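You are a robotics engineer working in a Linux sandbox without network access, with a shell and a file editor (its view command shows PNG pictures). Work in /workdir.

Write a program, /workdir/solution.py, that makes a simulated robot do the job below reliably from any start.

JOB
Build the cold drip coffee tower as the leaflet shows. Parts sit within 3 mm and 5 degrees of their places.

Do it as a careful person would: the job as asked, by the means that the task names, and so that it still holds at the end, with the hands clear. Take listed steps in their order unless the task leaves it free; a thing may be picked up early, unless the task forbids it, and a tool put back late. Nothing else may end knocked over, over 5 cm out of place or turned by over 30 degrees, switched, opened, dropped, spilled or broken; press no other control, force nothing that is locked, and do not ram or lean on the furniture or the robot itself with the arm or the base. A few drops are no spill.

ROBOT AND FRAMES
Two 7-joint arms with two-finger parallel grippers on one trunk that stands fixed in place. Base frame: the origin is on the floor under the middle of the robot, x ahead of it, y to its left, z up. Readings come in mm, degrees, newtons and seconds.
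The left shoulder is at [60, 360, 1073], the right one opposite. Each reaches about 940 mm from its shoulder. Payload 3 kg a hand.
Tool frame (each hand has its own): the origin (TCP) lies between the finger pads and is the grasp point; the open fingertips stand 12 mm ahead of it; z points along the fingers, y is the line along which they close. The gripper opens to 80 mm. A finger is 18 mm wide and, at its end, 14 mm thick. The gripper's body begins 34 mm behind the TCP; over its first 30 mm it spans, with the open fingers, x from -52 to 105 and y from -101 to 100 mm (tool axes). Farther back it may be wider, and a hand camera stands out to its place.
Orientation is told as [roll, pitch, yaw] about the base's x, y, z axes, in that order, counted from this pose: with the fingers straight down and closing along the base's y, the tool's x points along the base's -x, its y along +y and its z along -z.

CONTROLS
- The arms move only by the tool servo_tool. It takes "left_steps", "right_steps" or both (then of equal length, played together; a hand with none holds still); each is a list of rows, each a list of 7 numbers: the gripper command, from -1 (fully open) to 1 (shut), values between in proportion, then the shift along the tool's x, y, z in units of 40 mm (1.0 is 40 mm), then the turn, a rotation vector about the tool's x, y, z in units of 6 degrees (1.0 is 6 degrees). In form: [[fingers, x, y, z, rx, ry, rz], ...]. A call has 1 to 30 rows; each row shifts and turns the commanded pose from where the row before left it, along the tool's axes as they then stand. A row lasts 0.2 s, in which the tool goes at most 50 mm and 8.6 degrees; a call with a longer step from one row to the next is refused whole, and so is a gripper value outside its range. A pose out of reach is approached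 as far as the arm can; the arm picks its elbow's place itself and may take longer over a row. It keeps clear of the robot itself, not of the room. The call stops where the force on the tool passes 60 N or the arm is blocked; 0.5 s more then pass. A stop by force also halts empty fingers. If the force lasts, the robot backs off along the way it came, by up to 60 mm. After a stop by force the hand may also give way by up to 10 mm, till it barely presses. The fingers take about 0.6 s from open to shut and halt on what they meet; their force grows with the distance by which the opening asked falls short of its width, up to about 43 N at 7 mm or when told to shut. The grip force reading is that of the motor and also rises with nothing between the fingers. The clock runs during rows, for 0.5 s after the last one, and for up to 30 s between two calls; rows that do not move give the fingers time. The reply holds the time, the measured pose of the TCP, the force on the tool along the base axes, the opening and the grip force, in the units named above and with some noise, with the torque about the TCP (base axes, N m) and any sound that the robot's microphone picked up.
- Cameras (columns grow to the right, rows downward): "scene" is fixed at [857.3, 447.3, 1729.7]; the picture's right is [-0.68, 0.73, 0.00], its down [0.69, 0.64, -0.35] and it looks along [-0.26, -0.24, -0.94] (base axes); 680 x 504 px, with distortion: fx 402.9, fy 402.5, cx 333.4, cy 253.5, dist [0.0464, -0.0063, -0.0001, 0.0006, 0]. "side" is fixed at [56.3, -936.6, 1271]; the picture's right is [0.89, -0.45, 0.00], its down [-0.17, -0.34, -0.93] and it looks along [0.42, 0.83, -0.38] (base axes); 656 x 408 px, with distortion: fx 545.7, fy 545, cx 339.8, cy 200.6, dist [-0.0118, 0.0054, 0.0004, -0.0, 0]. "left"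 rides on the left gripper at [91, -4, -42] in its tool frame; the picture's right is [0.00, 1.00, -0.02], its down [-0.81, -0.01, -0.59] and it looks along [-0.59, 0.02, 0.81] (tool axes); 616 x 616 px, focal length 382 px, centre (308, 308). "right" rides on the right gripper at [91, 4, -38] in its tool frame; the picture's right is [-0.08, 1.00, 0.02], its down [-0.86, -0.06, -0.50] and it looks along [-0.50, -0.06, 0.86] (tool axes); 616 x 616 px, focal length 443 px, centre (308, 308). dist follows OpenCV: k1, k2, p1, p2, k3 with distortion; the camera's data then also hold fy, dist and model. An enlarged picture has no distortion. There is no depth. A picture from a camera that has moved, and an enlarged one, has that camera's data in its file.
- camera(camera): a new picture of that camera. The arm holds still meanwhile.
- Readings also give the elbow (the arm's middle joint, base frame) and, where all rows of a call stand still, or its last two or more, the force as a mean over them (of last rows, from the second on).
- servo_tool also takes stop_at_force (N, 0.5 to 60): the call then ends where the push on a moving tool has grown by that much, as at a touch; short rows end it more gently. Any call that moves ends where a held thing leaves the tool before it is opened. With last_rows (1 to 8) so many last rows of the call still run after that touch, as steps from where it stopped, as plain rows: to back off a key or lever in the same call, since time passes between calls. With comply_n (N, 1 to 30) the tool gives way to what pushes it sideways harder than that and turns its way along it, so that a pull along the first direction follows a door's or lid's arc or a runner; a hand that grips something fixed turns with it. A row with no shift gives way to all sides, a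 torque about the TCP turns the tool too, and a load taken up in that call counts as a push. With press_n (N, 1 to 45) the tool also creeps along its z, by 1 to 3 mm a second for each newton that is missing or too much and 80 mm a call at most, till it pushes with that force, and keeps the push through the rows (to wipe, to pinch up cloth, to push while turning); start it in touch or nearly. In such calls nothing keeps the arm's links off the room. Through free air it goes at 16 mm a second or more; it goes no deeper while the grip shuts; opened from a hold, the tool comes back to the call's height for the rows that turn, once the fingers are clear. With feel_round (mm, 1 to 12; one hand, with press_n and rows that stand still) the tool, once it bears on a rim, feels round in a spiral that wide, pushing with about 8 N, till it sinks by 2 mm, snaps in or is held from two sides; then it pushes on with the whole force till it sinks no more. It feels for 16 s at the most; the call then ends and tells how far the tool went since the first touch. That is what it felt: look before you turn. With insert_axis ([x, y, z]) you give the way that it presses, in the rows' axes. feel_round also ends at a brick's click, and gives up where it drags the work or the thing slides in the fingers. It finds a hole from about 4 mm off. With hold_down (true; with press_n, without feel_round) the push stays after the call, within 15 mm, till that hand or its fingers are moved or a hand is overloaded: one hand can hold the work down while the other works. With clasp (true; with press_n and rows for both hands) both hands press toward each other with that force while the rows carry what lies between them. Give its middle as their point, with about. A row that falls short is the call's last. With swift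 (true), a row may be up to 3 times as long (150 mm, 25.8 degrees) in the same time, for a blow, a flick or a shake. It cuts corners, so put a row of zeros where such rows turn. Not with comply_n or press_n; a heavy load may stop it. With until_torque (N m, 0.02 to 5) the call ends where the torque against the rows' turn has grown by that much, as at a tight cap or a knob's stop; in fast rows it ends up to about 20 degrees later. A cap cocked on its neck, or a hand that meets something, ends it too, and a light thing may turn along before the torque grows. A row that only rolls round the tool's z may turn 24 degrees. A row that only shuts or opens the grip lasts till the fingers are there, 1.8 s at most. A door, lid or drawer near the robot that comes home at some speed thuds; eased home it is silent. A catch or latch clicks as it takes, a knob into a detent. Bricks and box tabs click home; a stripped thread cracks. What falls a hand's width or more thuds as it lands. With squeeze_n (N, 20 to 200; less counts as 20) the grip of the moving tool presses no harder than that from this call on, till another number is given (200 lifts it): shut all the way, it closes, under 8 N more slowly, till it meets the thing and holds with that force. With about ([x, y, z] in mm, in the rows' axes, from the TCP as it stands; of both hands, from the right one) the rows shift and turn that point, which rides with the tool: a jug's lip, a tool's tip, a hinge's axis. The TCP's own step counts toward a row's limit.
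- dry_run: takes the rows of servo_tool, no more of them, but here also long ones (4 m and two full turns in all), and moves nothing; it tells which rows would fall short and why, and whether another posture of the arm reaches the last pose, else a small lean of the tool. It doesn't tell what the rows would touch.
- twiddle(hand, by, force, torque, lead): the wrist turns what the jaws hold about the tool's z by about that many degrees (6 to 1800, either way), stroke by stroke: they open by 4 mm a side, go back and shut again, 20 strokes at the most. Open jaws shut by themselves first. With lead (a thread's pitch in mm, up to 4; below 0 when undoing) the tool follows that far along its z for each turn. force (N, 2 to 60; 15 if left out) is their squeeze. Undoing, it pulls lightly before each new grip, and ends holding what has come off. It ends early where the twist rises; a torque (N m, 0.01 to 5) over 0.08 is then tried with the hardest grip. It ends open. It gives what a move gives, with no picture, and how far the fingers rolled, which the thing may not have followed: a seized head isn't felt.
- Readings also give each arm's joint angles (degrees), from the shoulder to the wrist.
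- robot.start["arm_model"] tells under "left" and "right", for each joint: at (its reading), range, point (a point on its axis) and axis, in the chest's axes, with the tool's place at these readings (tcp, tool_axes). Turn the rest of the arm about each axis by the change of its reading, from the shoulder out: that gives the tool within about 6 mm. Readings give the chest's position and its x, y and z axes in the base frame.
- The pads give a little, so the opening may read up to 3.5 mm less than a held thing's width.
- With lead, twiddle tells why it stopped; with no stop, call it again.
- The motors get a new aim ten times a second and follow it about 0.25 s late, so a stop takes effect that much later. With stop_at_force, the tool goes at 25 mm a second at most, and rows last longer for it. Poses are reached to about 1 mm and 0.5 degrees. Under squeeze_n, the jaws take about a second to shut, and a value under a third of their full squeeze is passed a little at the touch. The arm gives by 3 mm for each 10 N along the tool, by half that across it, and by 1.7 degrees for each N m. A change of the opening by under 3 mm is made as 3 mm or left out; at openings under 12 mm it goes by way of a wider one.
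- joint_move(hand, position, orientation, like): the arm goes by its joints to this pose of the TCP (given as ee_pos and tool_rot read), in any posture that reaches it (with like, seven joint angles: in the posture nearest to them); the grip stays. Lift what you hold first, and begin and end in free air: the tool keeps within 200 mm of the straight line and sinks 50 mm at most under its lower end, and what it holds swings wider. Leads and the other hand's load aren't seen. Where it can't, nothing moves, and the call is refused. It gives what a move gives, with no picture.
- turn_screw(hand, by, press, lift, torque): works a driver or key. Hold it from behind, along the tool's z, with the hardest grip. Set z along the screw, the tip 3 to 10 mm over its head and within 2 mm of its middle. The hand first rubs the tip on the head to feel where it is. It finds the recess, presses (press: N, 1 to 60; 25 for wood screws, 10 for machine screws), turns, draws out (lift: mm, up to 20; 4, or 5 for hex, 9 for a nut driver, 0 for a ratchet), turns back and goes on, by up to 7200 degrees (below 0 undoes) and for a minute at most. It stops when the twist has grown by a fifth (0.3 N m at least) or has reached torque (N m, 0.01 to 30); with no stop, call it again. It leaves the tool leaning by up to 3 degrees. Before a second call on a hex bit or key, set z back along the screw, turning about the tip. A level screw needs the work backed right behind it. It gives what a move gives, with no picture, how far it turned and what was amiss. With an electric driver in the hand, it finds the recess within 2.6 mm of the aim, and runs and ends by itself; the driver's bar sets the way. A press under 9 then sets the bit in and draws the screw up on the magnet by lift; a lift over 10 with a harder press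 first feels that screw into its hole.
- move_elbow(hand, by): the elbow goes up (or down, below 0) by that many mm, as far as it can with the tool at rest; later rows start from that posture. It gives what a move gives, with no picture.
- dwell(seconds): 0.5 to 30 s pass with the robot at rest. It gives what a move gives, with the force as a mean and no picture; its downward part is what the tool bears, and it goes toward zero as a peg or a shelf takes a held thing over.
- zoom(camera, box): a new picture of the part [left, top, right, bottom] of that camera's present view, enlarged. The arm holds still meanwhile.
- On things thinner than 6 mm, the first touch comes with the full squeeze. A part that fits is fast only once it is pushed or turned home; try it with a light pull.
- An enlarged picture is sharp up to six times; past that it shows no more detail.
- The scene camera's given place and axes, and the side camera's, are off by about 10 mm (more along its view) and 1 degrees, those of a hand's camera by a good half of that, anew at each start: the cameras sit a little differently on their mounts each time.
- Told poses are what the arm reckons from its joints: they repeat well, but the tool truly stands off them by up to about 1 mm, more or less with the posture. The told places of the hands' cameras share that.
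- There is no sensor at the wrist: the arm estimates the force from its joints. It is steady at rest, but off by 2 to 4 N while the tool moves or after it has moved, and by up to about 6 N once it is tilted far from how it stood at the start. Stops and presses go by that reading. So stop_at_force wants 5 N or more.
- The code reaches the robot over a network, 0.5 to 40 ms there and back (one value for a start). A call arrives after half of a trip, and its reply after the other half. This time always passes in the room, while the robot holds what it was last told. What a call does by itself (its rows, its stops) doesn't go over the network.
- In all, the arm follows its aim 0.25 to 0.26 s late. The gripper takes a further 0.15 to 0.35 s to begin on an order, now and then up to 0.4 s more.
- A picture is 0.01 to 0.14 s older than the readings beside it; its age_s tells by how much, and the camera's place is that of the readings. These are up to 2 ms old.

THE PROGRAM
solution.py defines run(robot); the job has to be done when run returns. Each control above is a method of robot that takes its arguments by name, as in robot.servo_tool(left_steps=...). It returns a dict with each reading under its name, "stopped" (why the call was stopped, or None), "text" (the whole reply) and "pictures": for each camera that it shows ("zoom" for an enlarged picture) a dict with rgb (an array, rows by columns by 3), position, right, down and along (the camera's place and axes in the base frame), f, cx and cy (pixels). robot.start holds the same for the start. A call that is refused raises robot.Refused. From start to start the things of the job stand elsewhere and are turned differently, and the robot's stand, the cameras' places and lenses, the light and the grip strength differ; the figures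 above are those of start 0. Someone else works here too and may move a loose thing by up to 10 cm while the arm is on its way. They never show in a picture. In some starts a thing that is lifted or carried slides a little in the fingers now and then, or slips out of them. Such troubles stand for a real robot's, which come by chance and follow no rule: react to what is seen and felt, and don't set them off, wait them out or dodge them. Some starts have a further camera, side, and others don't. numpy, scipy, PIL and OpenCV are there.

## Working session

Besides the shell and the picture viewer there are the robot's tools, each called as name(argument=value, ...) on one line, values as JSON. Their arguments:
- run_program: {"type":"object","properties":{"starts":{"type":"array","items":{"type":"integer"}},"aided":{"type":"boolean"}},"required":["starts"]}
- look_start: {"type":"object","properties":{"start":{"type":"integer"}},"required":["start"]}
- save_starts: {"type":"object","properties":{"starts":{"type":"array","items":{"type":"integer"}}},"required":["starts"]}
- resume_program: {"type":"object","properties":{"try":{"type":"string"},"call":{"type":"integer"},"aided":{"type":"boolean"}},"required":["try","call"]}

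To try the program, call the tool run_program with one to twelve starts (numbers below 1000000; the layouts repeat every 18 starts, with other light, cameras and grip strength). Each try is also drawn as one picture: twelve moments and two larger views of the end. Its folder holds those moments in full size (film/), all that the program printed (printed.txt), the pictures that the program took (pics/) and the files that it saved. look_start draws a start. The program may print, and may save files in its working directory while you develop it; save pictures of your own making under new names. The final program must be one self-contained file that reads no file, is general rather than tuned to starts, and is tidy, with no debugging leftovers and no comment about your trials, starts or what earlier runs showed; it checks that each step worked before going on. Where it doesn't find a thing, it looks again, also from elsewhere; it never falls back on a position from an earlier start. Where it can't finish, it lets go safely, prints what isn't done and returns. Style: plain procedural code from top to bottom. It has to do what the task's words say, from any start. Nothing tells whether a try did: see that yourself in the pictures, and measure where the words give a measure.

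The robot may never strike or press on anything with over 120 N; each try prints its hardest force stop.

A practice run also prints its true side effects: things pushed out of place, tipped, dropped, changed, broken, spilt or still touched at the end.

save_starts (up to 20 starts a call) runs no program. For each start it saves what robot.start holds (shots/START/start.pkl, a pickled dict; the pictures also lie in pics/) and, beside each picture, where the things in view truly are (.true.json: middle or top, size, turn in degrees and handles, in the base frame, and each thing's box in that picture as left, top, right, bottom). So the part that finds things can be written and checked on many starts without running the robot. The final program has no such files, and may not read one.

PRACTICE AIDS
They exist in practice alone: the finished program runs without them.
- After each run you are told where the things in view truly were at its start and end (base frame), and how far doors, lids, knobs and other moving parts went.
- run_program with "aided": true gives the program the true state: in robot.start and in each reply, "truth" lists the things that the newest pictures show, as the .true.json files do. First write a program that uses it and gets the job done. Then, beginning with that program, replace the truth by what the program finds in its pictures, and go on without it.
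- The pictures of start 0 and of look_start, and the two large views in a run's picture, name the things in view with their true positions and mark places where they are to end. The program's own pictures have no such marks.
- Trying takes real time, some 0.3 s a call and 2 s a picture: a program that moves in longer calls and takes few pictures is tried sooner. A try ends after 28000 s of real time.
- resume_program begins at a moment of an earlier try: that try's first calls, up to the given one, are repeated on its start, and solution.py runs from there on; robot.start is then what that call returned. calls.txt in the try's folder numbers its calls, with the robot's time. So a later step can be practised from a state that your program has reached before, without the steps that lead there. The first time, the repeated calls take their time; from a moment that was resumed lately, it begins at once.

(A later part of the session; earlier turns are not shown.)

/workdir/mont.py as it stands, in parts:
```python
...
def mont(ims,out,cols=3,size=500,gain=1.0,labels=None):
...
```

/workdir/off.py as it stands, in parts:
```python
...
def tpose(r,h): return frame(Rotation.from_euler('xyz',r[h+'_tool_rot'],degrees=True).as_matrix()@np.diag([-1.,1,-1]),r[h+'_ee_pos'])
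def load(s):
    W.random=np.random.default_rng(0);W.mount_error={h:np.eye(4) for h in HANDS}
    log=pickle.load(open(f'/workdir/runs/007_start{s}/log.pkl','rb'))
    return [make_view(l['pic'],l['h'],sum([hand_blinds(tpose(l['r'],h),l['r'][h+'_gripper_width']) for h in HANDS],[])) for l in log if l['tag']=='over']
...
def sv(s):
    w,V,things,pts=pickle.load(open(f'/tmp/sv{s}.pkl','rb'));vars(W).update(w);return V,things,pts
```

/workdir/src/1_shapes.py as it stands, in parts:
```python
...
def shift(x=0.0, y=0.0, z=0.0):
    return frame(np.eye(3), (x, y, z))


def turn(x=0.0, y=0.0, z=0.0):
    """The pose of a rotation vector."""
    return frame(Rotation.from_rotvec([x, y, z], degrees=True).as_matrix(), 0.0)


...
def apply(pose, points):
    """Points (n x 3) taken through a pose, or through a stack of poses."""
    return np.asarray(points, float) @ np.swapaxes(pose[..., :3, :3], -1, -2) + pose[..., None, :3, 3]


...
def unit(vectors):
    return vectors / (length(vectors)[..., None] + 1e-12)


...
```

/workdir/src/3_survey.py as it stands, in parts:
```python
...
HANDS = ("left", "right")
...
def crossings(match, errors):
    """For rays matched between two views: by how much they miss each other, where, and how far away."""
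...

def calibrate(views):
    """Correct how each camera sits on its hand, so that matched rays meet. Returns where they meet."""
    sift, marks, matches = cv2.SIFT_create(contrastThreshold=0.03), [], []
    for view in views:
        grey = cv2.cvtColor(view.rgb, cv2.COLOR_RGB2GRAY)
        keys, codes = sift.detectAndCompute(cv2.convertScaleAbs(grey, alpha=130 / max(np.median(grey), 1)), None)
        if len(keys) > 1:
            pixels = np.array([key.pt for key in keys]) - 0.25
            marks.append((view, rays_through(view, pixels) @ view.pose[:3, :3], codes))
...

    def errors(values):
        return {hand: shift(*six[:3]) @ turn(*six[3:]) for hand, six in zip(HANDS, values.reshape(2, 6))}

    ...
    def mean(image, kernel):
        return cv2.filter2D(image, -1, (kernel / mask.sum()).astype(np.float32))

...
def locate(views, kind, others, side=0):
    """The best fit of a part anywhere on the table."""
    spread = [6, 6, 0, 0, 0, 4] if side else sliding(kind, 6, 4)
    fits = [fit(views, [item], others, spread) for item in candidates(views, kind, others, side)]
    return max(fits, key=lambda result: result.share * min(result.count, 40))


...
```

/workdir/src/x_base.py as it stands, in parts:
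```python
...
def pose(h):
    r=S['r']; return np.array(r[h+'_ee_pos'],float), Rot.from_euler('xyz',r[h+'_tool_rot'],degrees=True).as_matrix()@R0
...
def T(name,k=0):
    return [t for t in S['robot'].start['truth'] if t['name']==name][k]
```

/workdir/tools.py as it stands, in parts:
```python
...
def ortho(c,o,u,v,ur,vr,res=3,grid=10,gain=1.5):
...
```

```bash
cd /workdir; cat > t2.py <<'EOF'
from off import *
import inspect
src=open('src/3_survey.py').read();i=src.index('def calibrate');j=src.index('    def errors(values)')
exec(src[i:j].replace('calibrate','getm')+'    return matches\n')
for s in map(int,sys.argv[1:]):
    V=load(s);M=getm(V)
    def res(x,split=False):
        E={h:shift(*v[:3])@turn(*v[3:6]) for h,v in zip(HANDS,x[:12].reshape(2,6))}
        k=dict(zip(HANDS,x[12:14])) if len(x)>12 else dict(left=0,right=0)
        d=dict(zip(HANDS,x[14:16])) if len(x)>14 else dict(left=0,right=0)
        def ff(r,h):
            r=r/r[:,2:];q=(r[:,:2]**2).sum(1)[:,None];return unit(np.c_[r[:,:2]*(1+k[h]/100+d[h]/100*q),r[:,2]])
        o=[crossings(SimpleNamespace(views=m.views,rays=[ff(r,v.hand) for r,v in zip(m.rays,m.views)]),E)[0] for m in M]
        return o if split else np.concatenate(o)
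    for n in (12,14,16):
        x=np.zeros(n)
        for sc in (4,1.2,.4): r=least_squares(res,x,loss='cauchy',f_scale=sc);x=r.x
        o=res(x,True)
        print(s,n,x.round(2),'med %.2f'%np.median(abs(r.fun)),'pair rms %.2f'%np.sqrt(np.mean([np.median(a)**2 for a in o if len(a)>40])))
    print([v.f for v in V[::6]],[sum(len(m.rays[0]) for m in M if any(v is w for w in m.views)) for v in V],(np.sqrt(np.diag(np.linalg.inv(r.jac[:,:12].T@r.jac[:,:12])))*.3).round(2))
EOF
python3 -c "import numpy as np;np.set_printoptions(linewidth=200,suppress=True);import sys;sys.argv=['',14,12,3,2];exec(open('t2.py').read())"
python3 -c "
from off import *
ims=[]
for s in (14,12,2):
    V,things,pts=sv(s)
    for v in (V[1],V[7]): ims.append(np.clip(v.rgb[380:,:,::-1]*(150/W.white[v.hand].mean()),0,255).astype(np.uint8))
mont(ims,'v/a.jpg',2,900)
"
```

```text
14 12 [ 3.4   4.3  10.8   0.07 -0.81  0.45  1.86 -4.1  -5.36  0.62 -0.52  0.  ] med 0.65 pair rms 0.88
14 14 [ 3.33  3.81  8.97  0.03 -0.8   0.44  1.57 -4.84 -8.53  0.54 -0.49 -0.   -0.46 -0.77] med 0.63 pair rms 0.90
14 16 [ 3.88  3.56  8.44  0.   -0.87  0.41  2.06 -3.61 -3.69  0.66 -0.54 -0.06 -0.6  -0.05 -0.23  0.83] med 0.61 pair rms 0.78
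[400.4, 408.3] [240, 242, 737, 1000, 829, 1073, 272, 189, 524, 979, 621, 1012] [0.16 0.11 0.08 0.01 0.02 0.01 0.13 0.14 0.08 0.01 0.01 0.01]
12 12 [ 0.55  2.79 10.22 -0.34  0.36  0.    5.12  2.19  0.42 -0.03  0.23 -0.32] med 0.61 pair rms 0.37
12 14 [ 0.55  3.88 13.78 -0.22  0.36  0.02  5.21  2.08 -0.2  -0.05  0.22 -0.3   0.87 -0.15] med 0.61 pair rms 0.35
12 16 [ 1.21  2.35  7.65 -0.41  0.28  0.03  5.2   2.17  0.14 -0.05  0.22 -0.28 -0.1  -0.08 -1.19  0.13] med 0.56 pair rms 0.31
[427.6, 383.1] [78, 89, 424, 589, 253, 588, 181, 153, 548, 667, 606, 704] [0.2  0.16 0.11 0.02 0.02 0.01 0.17 0.15 0.1  0.01 0.02 0.01]
3 12 [-3.08  2.12  6.48 -0.06  0.13 -0.2  -0.56  2.51  3.76 -0.26  0.34 -0.62] med 0.48 pair rms 0.27
3 14 [-3.13  2.24  6.96 -0.05  0.14 -0.2  -0.54  2.84  5.41 -0.23  0.34 -0.62  0.11  0.36] med 0.48 pair rms 0.27
3 16 [-2.92  1.99  5.95 -0.07  0.12 -0.22 -0.58  2.94  5.86 -0.22  0.34 -0.62 -0.02  0.44 -0.21  0.08] med 0.48 pair rms 0.26
[407.1, 463.7] [325, 160, 746, 960, 726, 1023, 271, 283, 542, 747, 639, 810] [0.12 0.11 0.07 0.01 0.01 0.01 0.13 0.12 0.07 0.01 0.01 0.01]
2 12 [ -1.77  -1.73 -10.79   0.12  -0.44  -0.38  -5.21  -0.26   0.34  -0.32   0.24   0.18] med 0.38 pair rms 0.16
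2 14 [ -1.76  -1.74 -10.88   0.12  -0.44  -0.38  -5.22  -0.31   0.12  -0.32   0.24   0.18  -0.02  -0.05] med 0.38 pair rms 0.16
2 16 [-1.9  -1.4  -9.51  0.16 -0.42 -0.37 -5.14 -0.23  0.49 -0.31  0.24  0.17  0.19 -0.01  0.2   0.07] med 0.38 pair rms 0.15
[386.2, 413.8] [247, 239, 883, 1085, 978, 1273, 222, 161, 596, 939, 737, 1014] [0.1  0.09 0.07 0.01 0.01 0.01 0.12 0.1  0.06 0.01 0.01 0.01]
```

View /workdir/v/a.jpg

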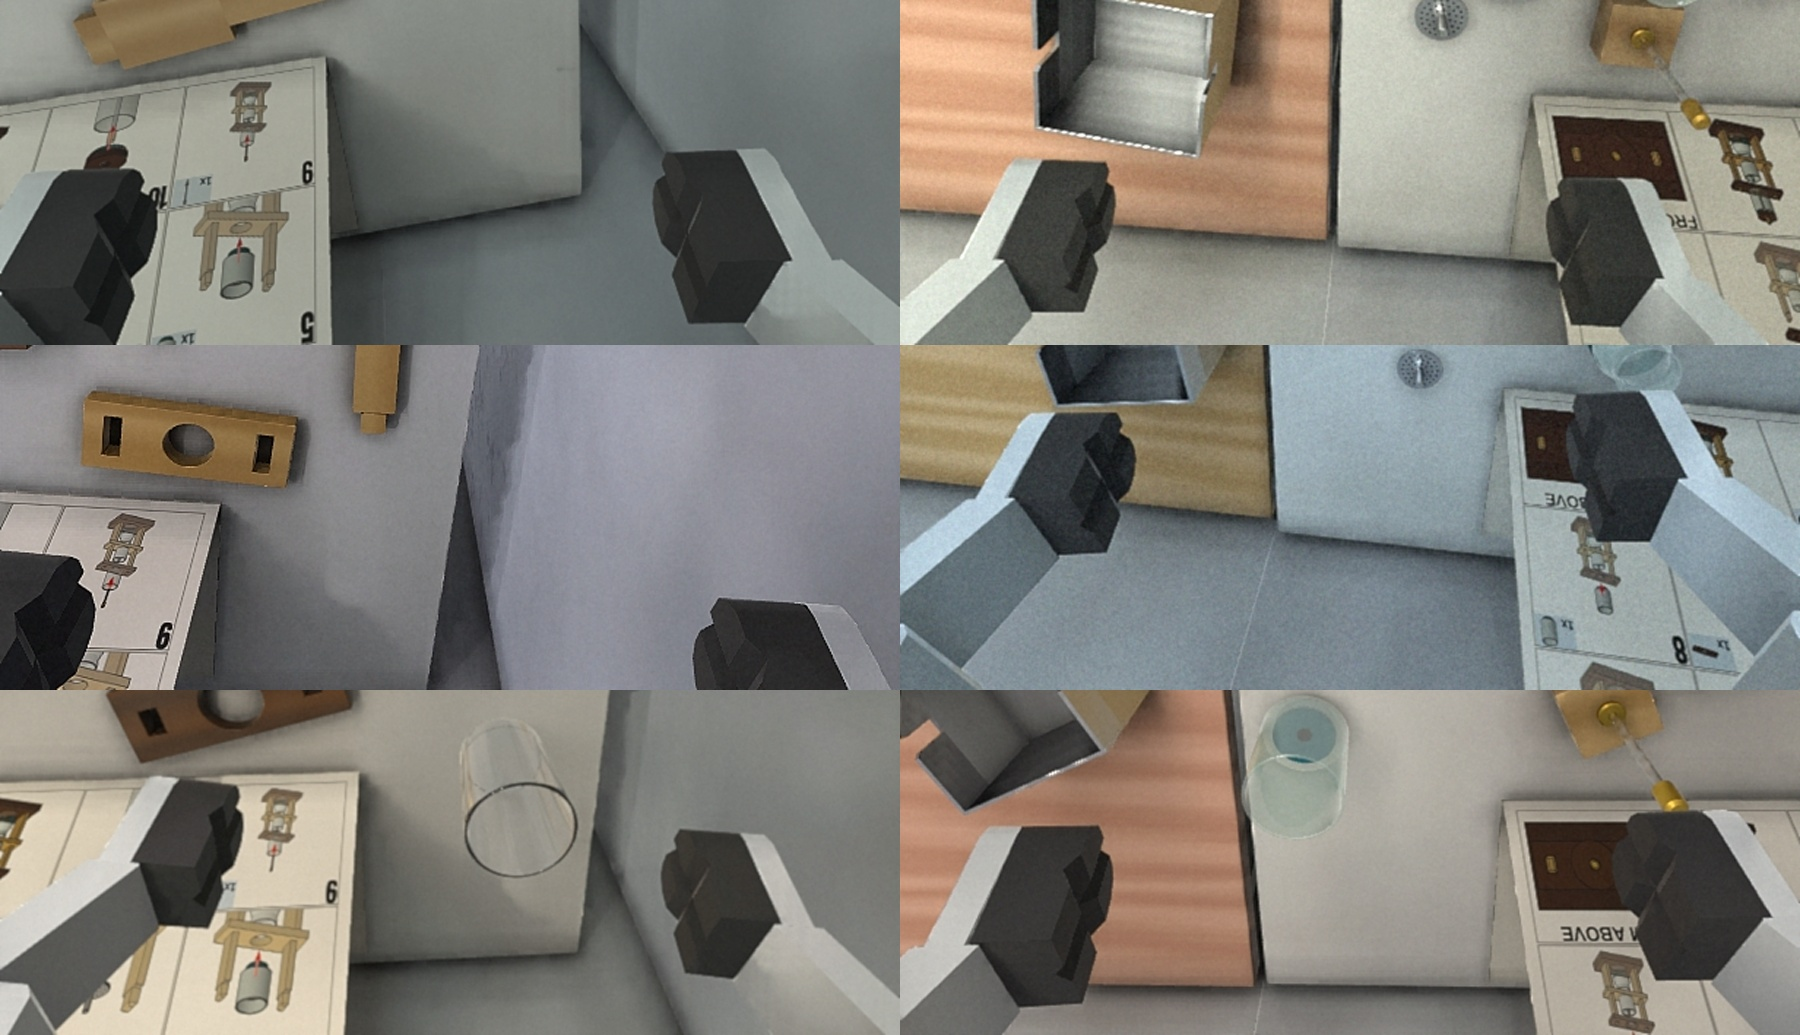

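```bash
cd /workdir
python3 -c "
from off import *
ims=[]
for s in (2,10,0):
    V,things,pts=sv(s)
    log=[l for l in pickle.load(open(f'runs/007_start{s}/log.pkl','rb')) if l['tag']=='over']
    for k in (0,6):
        v=V[k];T=tpose(log[k]['r'],v.hand)
        c=dict(position=v.pose[:3,3],right=v.pose[:3,0],down=v.pose[:3,1],along=v.pose[:3,2],f=v.f,cx=308,cy=308,rgb=np.mean([w.rgb for w in V[k:k+6]],0).astype(np.uint8))
        o=apply(T,[[8.8,0,0]])[0]
        ims.append(np.hstack([tools.ortho(c,o+sg*40*T[:3,1],sg*T[:3,1],T[:3,2],(-5,20),(-15,15),res=12,grid=5,gain=150/W.white[v.hand].mean()) for sg in (-1,1)]))
mont(ims,'v/a.jpg',3,600)
"
```

```text
(no output)
```

View /workdir/v/a.jpg

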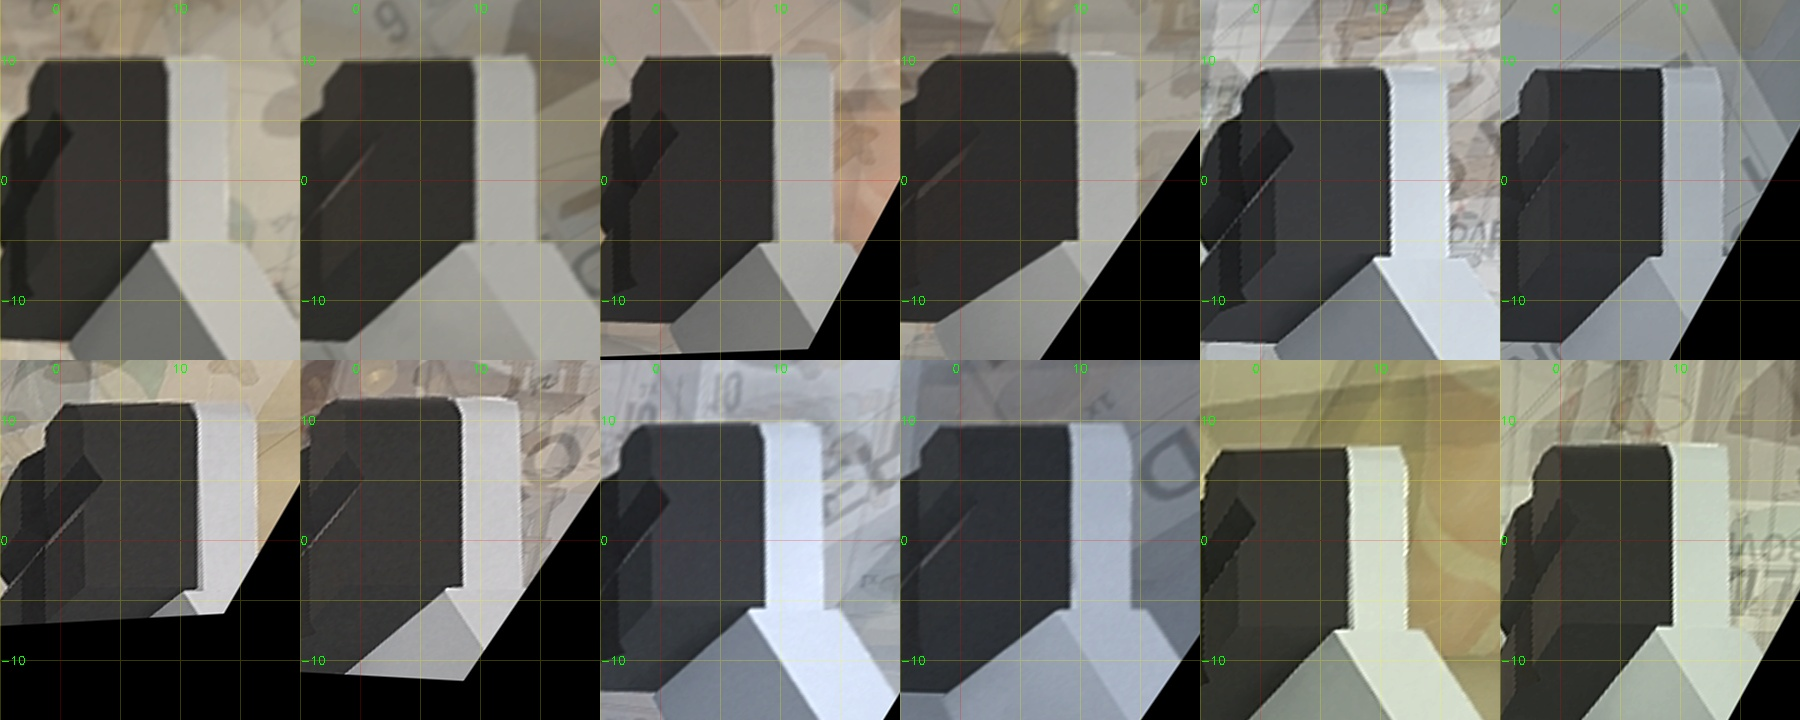

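```bash
cd /workdir && ls -la . src runs && cat src/1_shapes.py
```

```text
.:
total 80
drwxr-xr-x  8 agent agent 4096 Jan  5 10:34 .
drwxr-xr-x 22 root  root  4096 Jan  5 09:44 ..
-rw-r--r--  1 agent agent 1802 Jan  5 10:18 ba_test.py
-rw-r--r--  1 agent agent  630 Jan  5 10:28 ed.py
-rw-r--r--  1 agent agent  224 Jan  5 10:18 he5.npy
-rw-r--r--  1 agent agent  575 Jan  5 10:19 meas.py
-rw-r--r--  1 agent agent  854 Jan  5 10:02 mont.py
-rw-r--r--  1 agent agent 1650 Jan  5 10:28 off.py
drwxr-xr-x  2 agent agent 4096 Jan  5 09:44 pics
drwxr-xr-x 18 agent agent 4096 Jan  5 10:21 runs
drwxr-xr-x 38 agent agent 4096 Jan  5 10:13 shots
-rw-r--r--  1 agent agent 4567 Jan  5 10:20 solution.py
drwxr-xr-x  2 agent agent 4096 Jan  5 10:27 src
drwxr-xr-x  3 agent agent 4096 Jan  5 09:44 start0
-rw-r--r--  1 agent agent 1117 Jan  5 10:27 t1.py
-rw-r--r--  1 agent agent 1299 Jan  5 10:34 t2.py
-rw-r--r--  1 agent agent 1823 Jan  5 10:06 tools.py
drwxr-xr-x  2 agent agent 4096 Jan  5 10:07 v

runs:
total 72
drwxr-xr-x 18 agent agent 4096 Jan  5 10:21 .
drwxr-xr-x  8 agent agent 4096 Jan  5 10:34 ..
drwxr-xr-x  4 agent agent 4096 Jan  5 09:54 002_start0
drwxr-xr-x  4 agent agent 4096 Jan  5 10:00 003_start0
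drwxr-xr-x  4 agent agent 4096 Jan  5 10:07 004_start5
drwxr-xr-x  4 agent agent 4096 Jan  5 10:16 006_start5
drwxr-xr-x  4 agent agent 4096 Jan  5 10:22 007_start0
drwxr-xr-x  4 agent agent 4096 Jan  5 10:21 007_start1
drwxr-xr-x  4 agent agent 4096 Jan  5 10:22 007_start10
drwxr-xr-x  4 agent agent 4096 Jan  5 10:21 007_start11
drwxr-xr-x  4 agent agent 4096 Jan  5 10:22 007_start12
drwxr-xr-x  4 agent agent 4096 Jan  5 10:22 007_start14
drwxr-xr-x  4 agent agent 4096 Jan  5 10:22 007_start15
drwxr-xr-x  4 agent agent 4096 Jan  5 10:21 007_start16
drwxr-xr-x  4 agent agent 4096 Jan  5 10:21 007_start2
drwxr-xr-x  4 agent agent 4096 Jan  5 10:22 007_start3
drwxr-xr-x  4 agent agent 4096 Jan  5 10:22 007_start6
drwxr-xr-x  4 agent agent 4096 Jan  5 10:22 007_start8

src:
total 52
drwxr-xr-x 2 agent agent  4096 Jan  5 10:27 .
drwxr-xr-x 8 agent agent  4096 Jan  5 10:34 ..
-rw-r--r-- 1 agent agent 10319 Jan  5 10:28 1_shapes.py
-rw-r--r-- 1 agent agent  9622 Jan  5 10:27 2_vision.py
-rw-r--r-- 1 agent agent 10131 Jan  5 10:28 3_survey.py
-rw-r--r-- 1 agent agent  2201 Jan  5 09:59 x_base.py
-rw-r--r-- 1 agent agent  1684 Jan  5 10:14 x_kin.py
"""Build the cold drip coffee tower.

The hand cameras survey the table and calibrate themselves, and a model of each part is fitted to
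the edges in their pictures. Each part is then taken with a grasp that is free and within reach both
on the table and at the tower, measured in the fingers against its seat, lowered with a force guard
and checked in its place. Lengths are in mm, angles in degrees, and poses are 4 x 4 matrices.
"""
import itertools
from types import SimpleNamespace

import cv2
import numpy as np
from scipy import ndimage
from scipy.optimize import least_squares
from scipy.spatial.transform import Rotation

# ---------------------------------------------------------------------------------------------
# Poses
# ---------------------------------------------------------------------------------------------

UP = np.array([0.0, 0.0, 1.0])


def frame(rotation, position):
    pose = np.eye(4)
    pose[:3, :3], pose[:3, 3] = rotation, position
    return pose


def shift(x=0.0, y=0.0, z=0.0):
    return frame(np.eye(3), (x, y, z))


def turn(x=0.0, y=0.0, z=0.0):
    """The pose of a rotation vector."""
    return frame(Rotation.from_rotvec([x, y, z], degrees=True).as_matrix(), 0.0)


def inverse(pose):
    return np.linalg.inv(pose)


def apply(pose, points):
    """Points (n x 3) taken through a pose, or through a stack of poses."""
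    return np.asarray(points, float) @ np.swapaxes(pose[..., :3, :3], -1, -2) + pose[..., None, :3, 3]


def length(vectors):
    vectors = np.asarray(vectors)
    return np.sqrt(np.einsum("...i,...i", vectors, vectors))


def unit(vectors):
    return vectors / (length(vectors)[..., None] + 1e-12)


def turn_between(a, b):
    """The rotation vector from pose a to pose b, in the axes of a."""
    return Rotation.from_matrix(a[:3, :3].T @ b[:3, :3]).as_rotvec(degrees=True)


def lean(pose):
    """The angle between a pose's z axis and the vertical."""
    return np.degrees(np.arccos(np.clip(pose[..., 2, 2], -1, 1)))


# ---------------------------------------------------------------------------------------------
# The kit. Each shape stands as in the tower, with its origin in the middle of its underside.
# Widths and heights are proportions: their two scales are measured in the survey.
# ---------------------------------------------------------------------------------------------

def box(half_x, half_y, low, high, stuff=None, holes=(), x=0.0):
    return SimpleNamespace(round=False, a=half_x, b=half_y, low=low, high=high, stuff=stuff, holes=holes, x=x)


def drum(radius, low, high, stuff=None, holes=()):
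    return SimpleNamespace(round=True, a=radius, b=radius, low=low, high=high, stuff=stuff, holes=holes, x=0.0)


SLOT = 58.0


def slots(half_y, low, high):
    return [box(6.5, half_y, low, high, x=side * SLOT) for side in (-1, 1)]


SHAPES = {
    "base": [box(85, 55, 0, 28, "dark", slots(20.5, 6, 28) + [drum(30.5, 24, 28)])],
    "upright": [box(6, 20, 0.5, 21, "pale"), box(6, 30, 21, 115, "pale"), box(6, 17, 115, 210, "pale"),
                box(6, 10, 210, 229.5, "pale")],
    "carafe": [drum(29.5, 0, 52, "glass", [drum(27.5, 3, 52)]), drum(30, 22, 42, "teal", [drum(29.5, 22, 42)]),
               drum(26, 52, 64, "blur"), drum(23.5, 64, 86.5, "glass", [drum(21.5, 64, 86.5)])],
    "pale shelf": [box(80, 30, 0, 14, "pale", slots(17.5, 0, 14) + [drum(19.5, 0, 14)])],
    "grounds glass": [drum(19, 0, 10, "teal"), drum(27, 10, 62, "glass", [drum(25, 13, 62)]),
                      drum(24.3, 13, 42, "coffee")],
    "shower screen": [drum(22.5, 0, 2, "sieve"), drum(4, 2, 28, "steel")],
    "dark shelf": [box(80, 30, 0, 14, "dark", slots(10.5, 0, 14) + [drum(22.5, 0, 14)])],
    "water tank": [drum(22, 0, 14, "teal", [drum(6, 0, 14)]), drum(31, 10, 88, "glass", [drum(29, 13.9, 88)])],
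    "drip valve": [drum(5.5, 0, 24, "brass"), drum(9, 24, 27, "brass"), drum(3, 27, 108, "steel"),
                   drum(6, 108, 128, "brass")],
    "tank lid": [drum(28, 0, 7, "teal", [drum(6.8, 0, 7)]), drum(31, 7, 19, "dark", [drum(6.8, 7, 19)])],
    "valve holder": [box(27.5, 27.5, 0, 28, "pale", [drum(6, 4, 28)])],
}

# Colours, as multiples of the colour of the table top.
COLOURS = {"pale": (1.3, 0.98, 0.55), "dark": (0.5, 0.33, 0.27), "teal": (0.12, 0.6, 0.62),
           "coffee": (0.38, 0.26, 0.23), "brass": (1.3, 0.98, 0.25), "glass": (1.1, 1.25, 1.23),
           "steel": (1.1, 1.1, 1.1), "sieve": (0.9, 0.9, 0.9)}

# All that is known of the robot and the room. It is filled anew by each run.
W = SimpleNamespace()


def scaled(solid, wide, tall):
    return SimpleNamespace(round=solid.round, a=solid.a * wide, b=solid.b * wide, x=solid.x * wide,
                           low=solid.low * tall, high=solid.high * tall, stuff=solid.stuff,
                           holes=[scaled(hole, wide, tall) for hole in solid.holes])


def thing(solids, pose, kind=None):
    return SimpleNamespace(solids=solids, pose=pose, kind=kind)


def part(kind, pose):
    return thing([scaled(solid, W.wide, W.tall) for solid in SHAPES[kind]], pose, kind)


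def moved(item, pose):
    return thing(item.solids, pose, item.kind)


def ball(item):
    """The middle and radius of a sphere round a thing."""
    low, high = min(s.low for s in item.solids), max(s.high for s in item.solids)
    across = max(s.a if s.round else np.hypot(s.a, s.b) for s in item.solids)
    return item.pose[:3, 3] + item.pose[:3, 2] * (low + high) / 2, np.hypot(across, (high - low) / 2)


def solid_distance(solid, points):
    """Signed distances from points, in the solid's frame, to the solid."""
    x, y = points[..., 0] - solid.x, points[..., 1]
    gaps = [abs(points[..., 2] - (solid.low + solid.high) / 2) - (solid.high - solid.low) / 2]
    gaps += [np.hypot(x, y) - solid.a] if solid.round else [abs(x) - solid.a, abs(y) - solid.b]
    result = np.sqrt(sum(np.maximum(gap, 0) ** 2 for gap in gaps)) + np.minimum(np.max(gaps, axis=0), 0)
    for hole in solid.holes:
        if hole.a > 15 and hole.low == solid.low and not solid.round:
            result = np.maximum(result, hole.a - np.hypot(x, y))
    return result


def ray_span(solid, eye, rays):
    """Where rays from the eye enter and leave a solid, its holes aside. They miss where enter >= leave."""
    eye = eye - (solid.x, 0, 0)
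    limits = [(2, solid.low, solid.high)]
    if solid.round:
        flat = rays[:, 0] ** 2 + rays[:, 1] ** 2
        middle = -(rays[:, :2] @ eye[:2]) / flat
        half = np.sqrt(np.maximum(middle ** 2 - (eye[:2] @ eye[:2] - solid.a ** 2) / flat, 0))
        enter, leave = middle - half, middle + half
    else:
        limits += [(0, -solid.a, solid.a), (1, -solid.b, solid.b)]
        enter, leave = -np.inf, np.inf
    for axis, low, high in limits:
        first, second = (low - eye[axis]) / rays[:, axis], (high - eye[axis]) / rays[:, axis]
        enter, leave = np.maximum(enter, np.minimum(first, second)), np.minimum(leave, np.maximum(first, second))
    return np.maximum(enter, 0), leave


def render(items, eye, rays):
    """The depth of the first opaque hit along each ray and the colour to expect there (nan if unknown)."""
    depth, colour, panes = np.full(len(rays), np.inf), np.ones((len(rays), 3)), []
    for item in items:
        middle, radius = ball(item)
        near = np.flatnonzero(length(middle - eye) ** 2 - (rays @ (middle - eye)) ** 2 < radius ** 2)
        if not len(near):
            continue
        local_eye, local_rays = (eye - item.pose[:3, 3]) @ item.pose[:3, :3], rays[near] @ item.pose[:3, :3] + 1e-9
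        for solid in item.solids:
            enter, leave = ray_span(solid, local_eye, local_rays)
            hit, walls, light = enter, np.full(len(near), 2.0), np.ones(len(near))
            for hole in solid.holes:
                start, end = ray_span(hole, local_eye, local_rays)
                into = (start < end) & (start < enter + 1e-4)
                hit = np.where(into, end, hit)
                walls = walls - into - ((start < end) & (end > leave - 1e-4))
                if hole.a < 10 and solid.stuff != "teal":
                    light[into & (end > enter + 4)] = 0.4
            met = hit < leave - 1e-4
            if solid.stuff in ("glass", "blur"):
                panes.append((near[met], hit[met], walls[met] * (1 if solid.stuff == "glass" else np.nan)))
                continue
            in_front = enter < depth[near]
            met &= hit < depth[near]
            depth[near[met]], colour[near[met]] = hit[met], COLOURS.get(solid.stuff, np.nan)
            colour[near[in_front]] *= light[in_front, None]
    for index, hit, walls in panes:
        through = np.where(hit < depth[index], 0.5 ** walls, 1.0)[:, None]
        colour[index] = through * colour[index] + (1 - through) * np.array(COLOURS["glass"])
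    return depth, colour


def outline(solid, eye, spacing):
    """Points and directions along the edges and contours of a solid and its holes, in its frame."""
    points, ways, lines = [], [], []
    if solid.round:
        angles = np.linspace(0, 2 * np.pi, int(2 * np.pi * solid.a / spacing) + 8, endpoint=False)
        for z in (solid.low, solid.high):
            points.append(np.c_[solid.a * np.cos(angles), solid.a * np.sin(angles), np.full(len(angles), z)])
            ways.append(np.c_[-np.sin(angles), np.cos(angles), 0 * angles])
        spread = np.arccos(min(1.0, solid.a / (np.hypot(eye[0], eye[1]) + 1e-9)))
        angles = np.arctan2(eye[1], eye[0]) + np.array([-spread, spread])
        corners = solid.a * np.c_[np.cos(angles), np.sin(angles)]
    else:
        corners = [(solid.x + i * solid.a, j * solid.b) for i, j in ((-1, -1), (1, -1), (1, 1), (-1, 1))]
        lines = [((*corners[k - 1], z), (*corners[k], z)) for k in range(4) for z in (solid.low, solid.high)]
    lines += [((*corner, solid.low), (*corner, solid.high)) for corner in corners]
    for start, end in np.array(lines, float):
        count = int(length(end - start) / spacing) + 1
        points.append(start + ((np.arange(count) + 0.5) / count)[:, None] * (end - start))
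        ways.append(np.tile(unit(end - start), (count, 1)))
    for hole in solid.holes:
        hole_points, hole_ways = outline(hole, eye, spacing)
        points.append(hole_points)
        ways.append(hole_ways)
    return np.vstack(points), np.vstack(ways)
```

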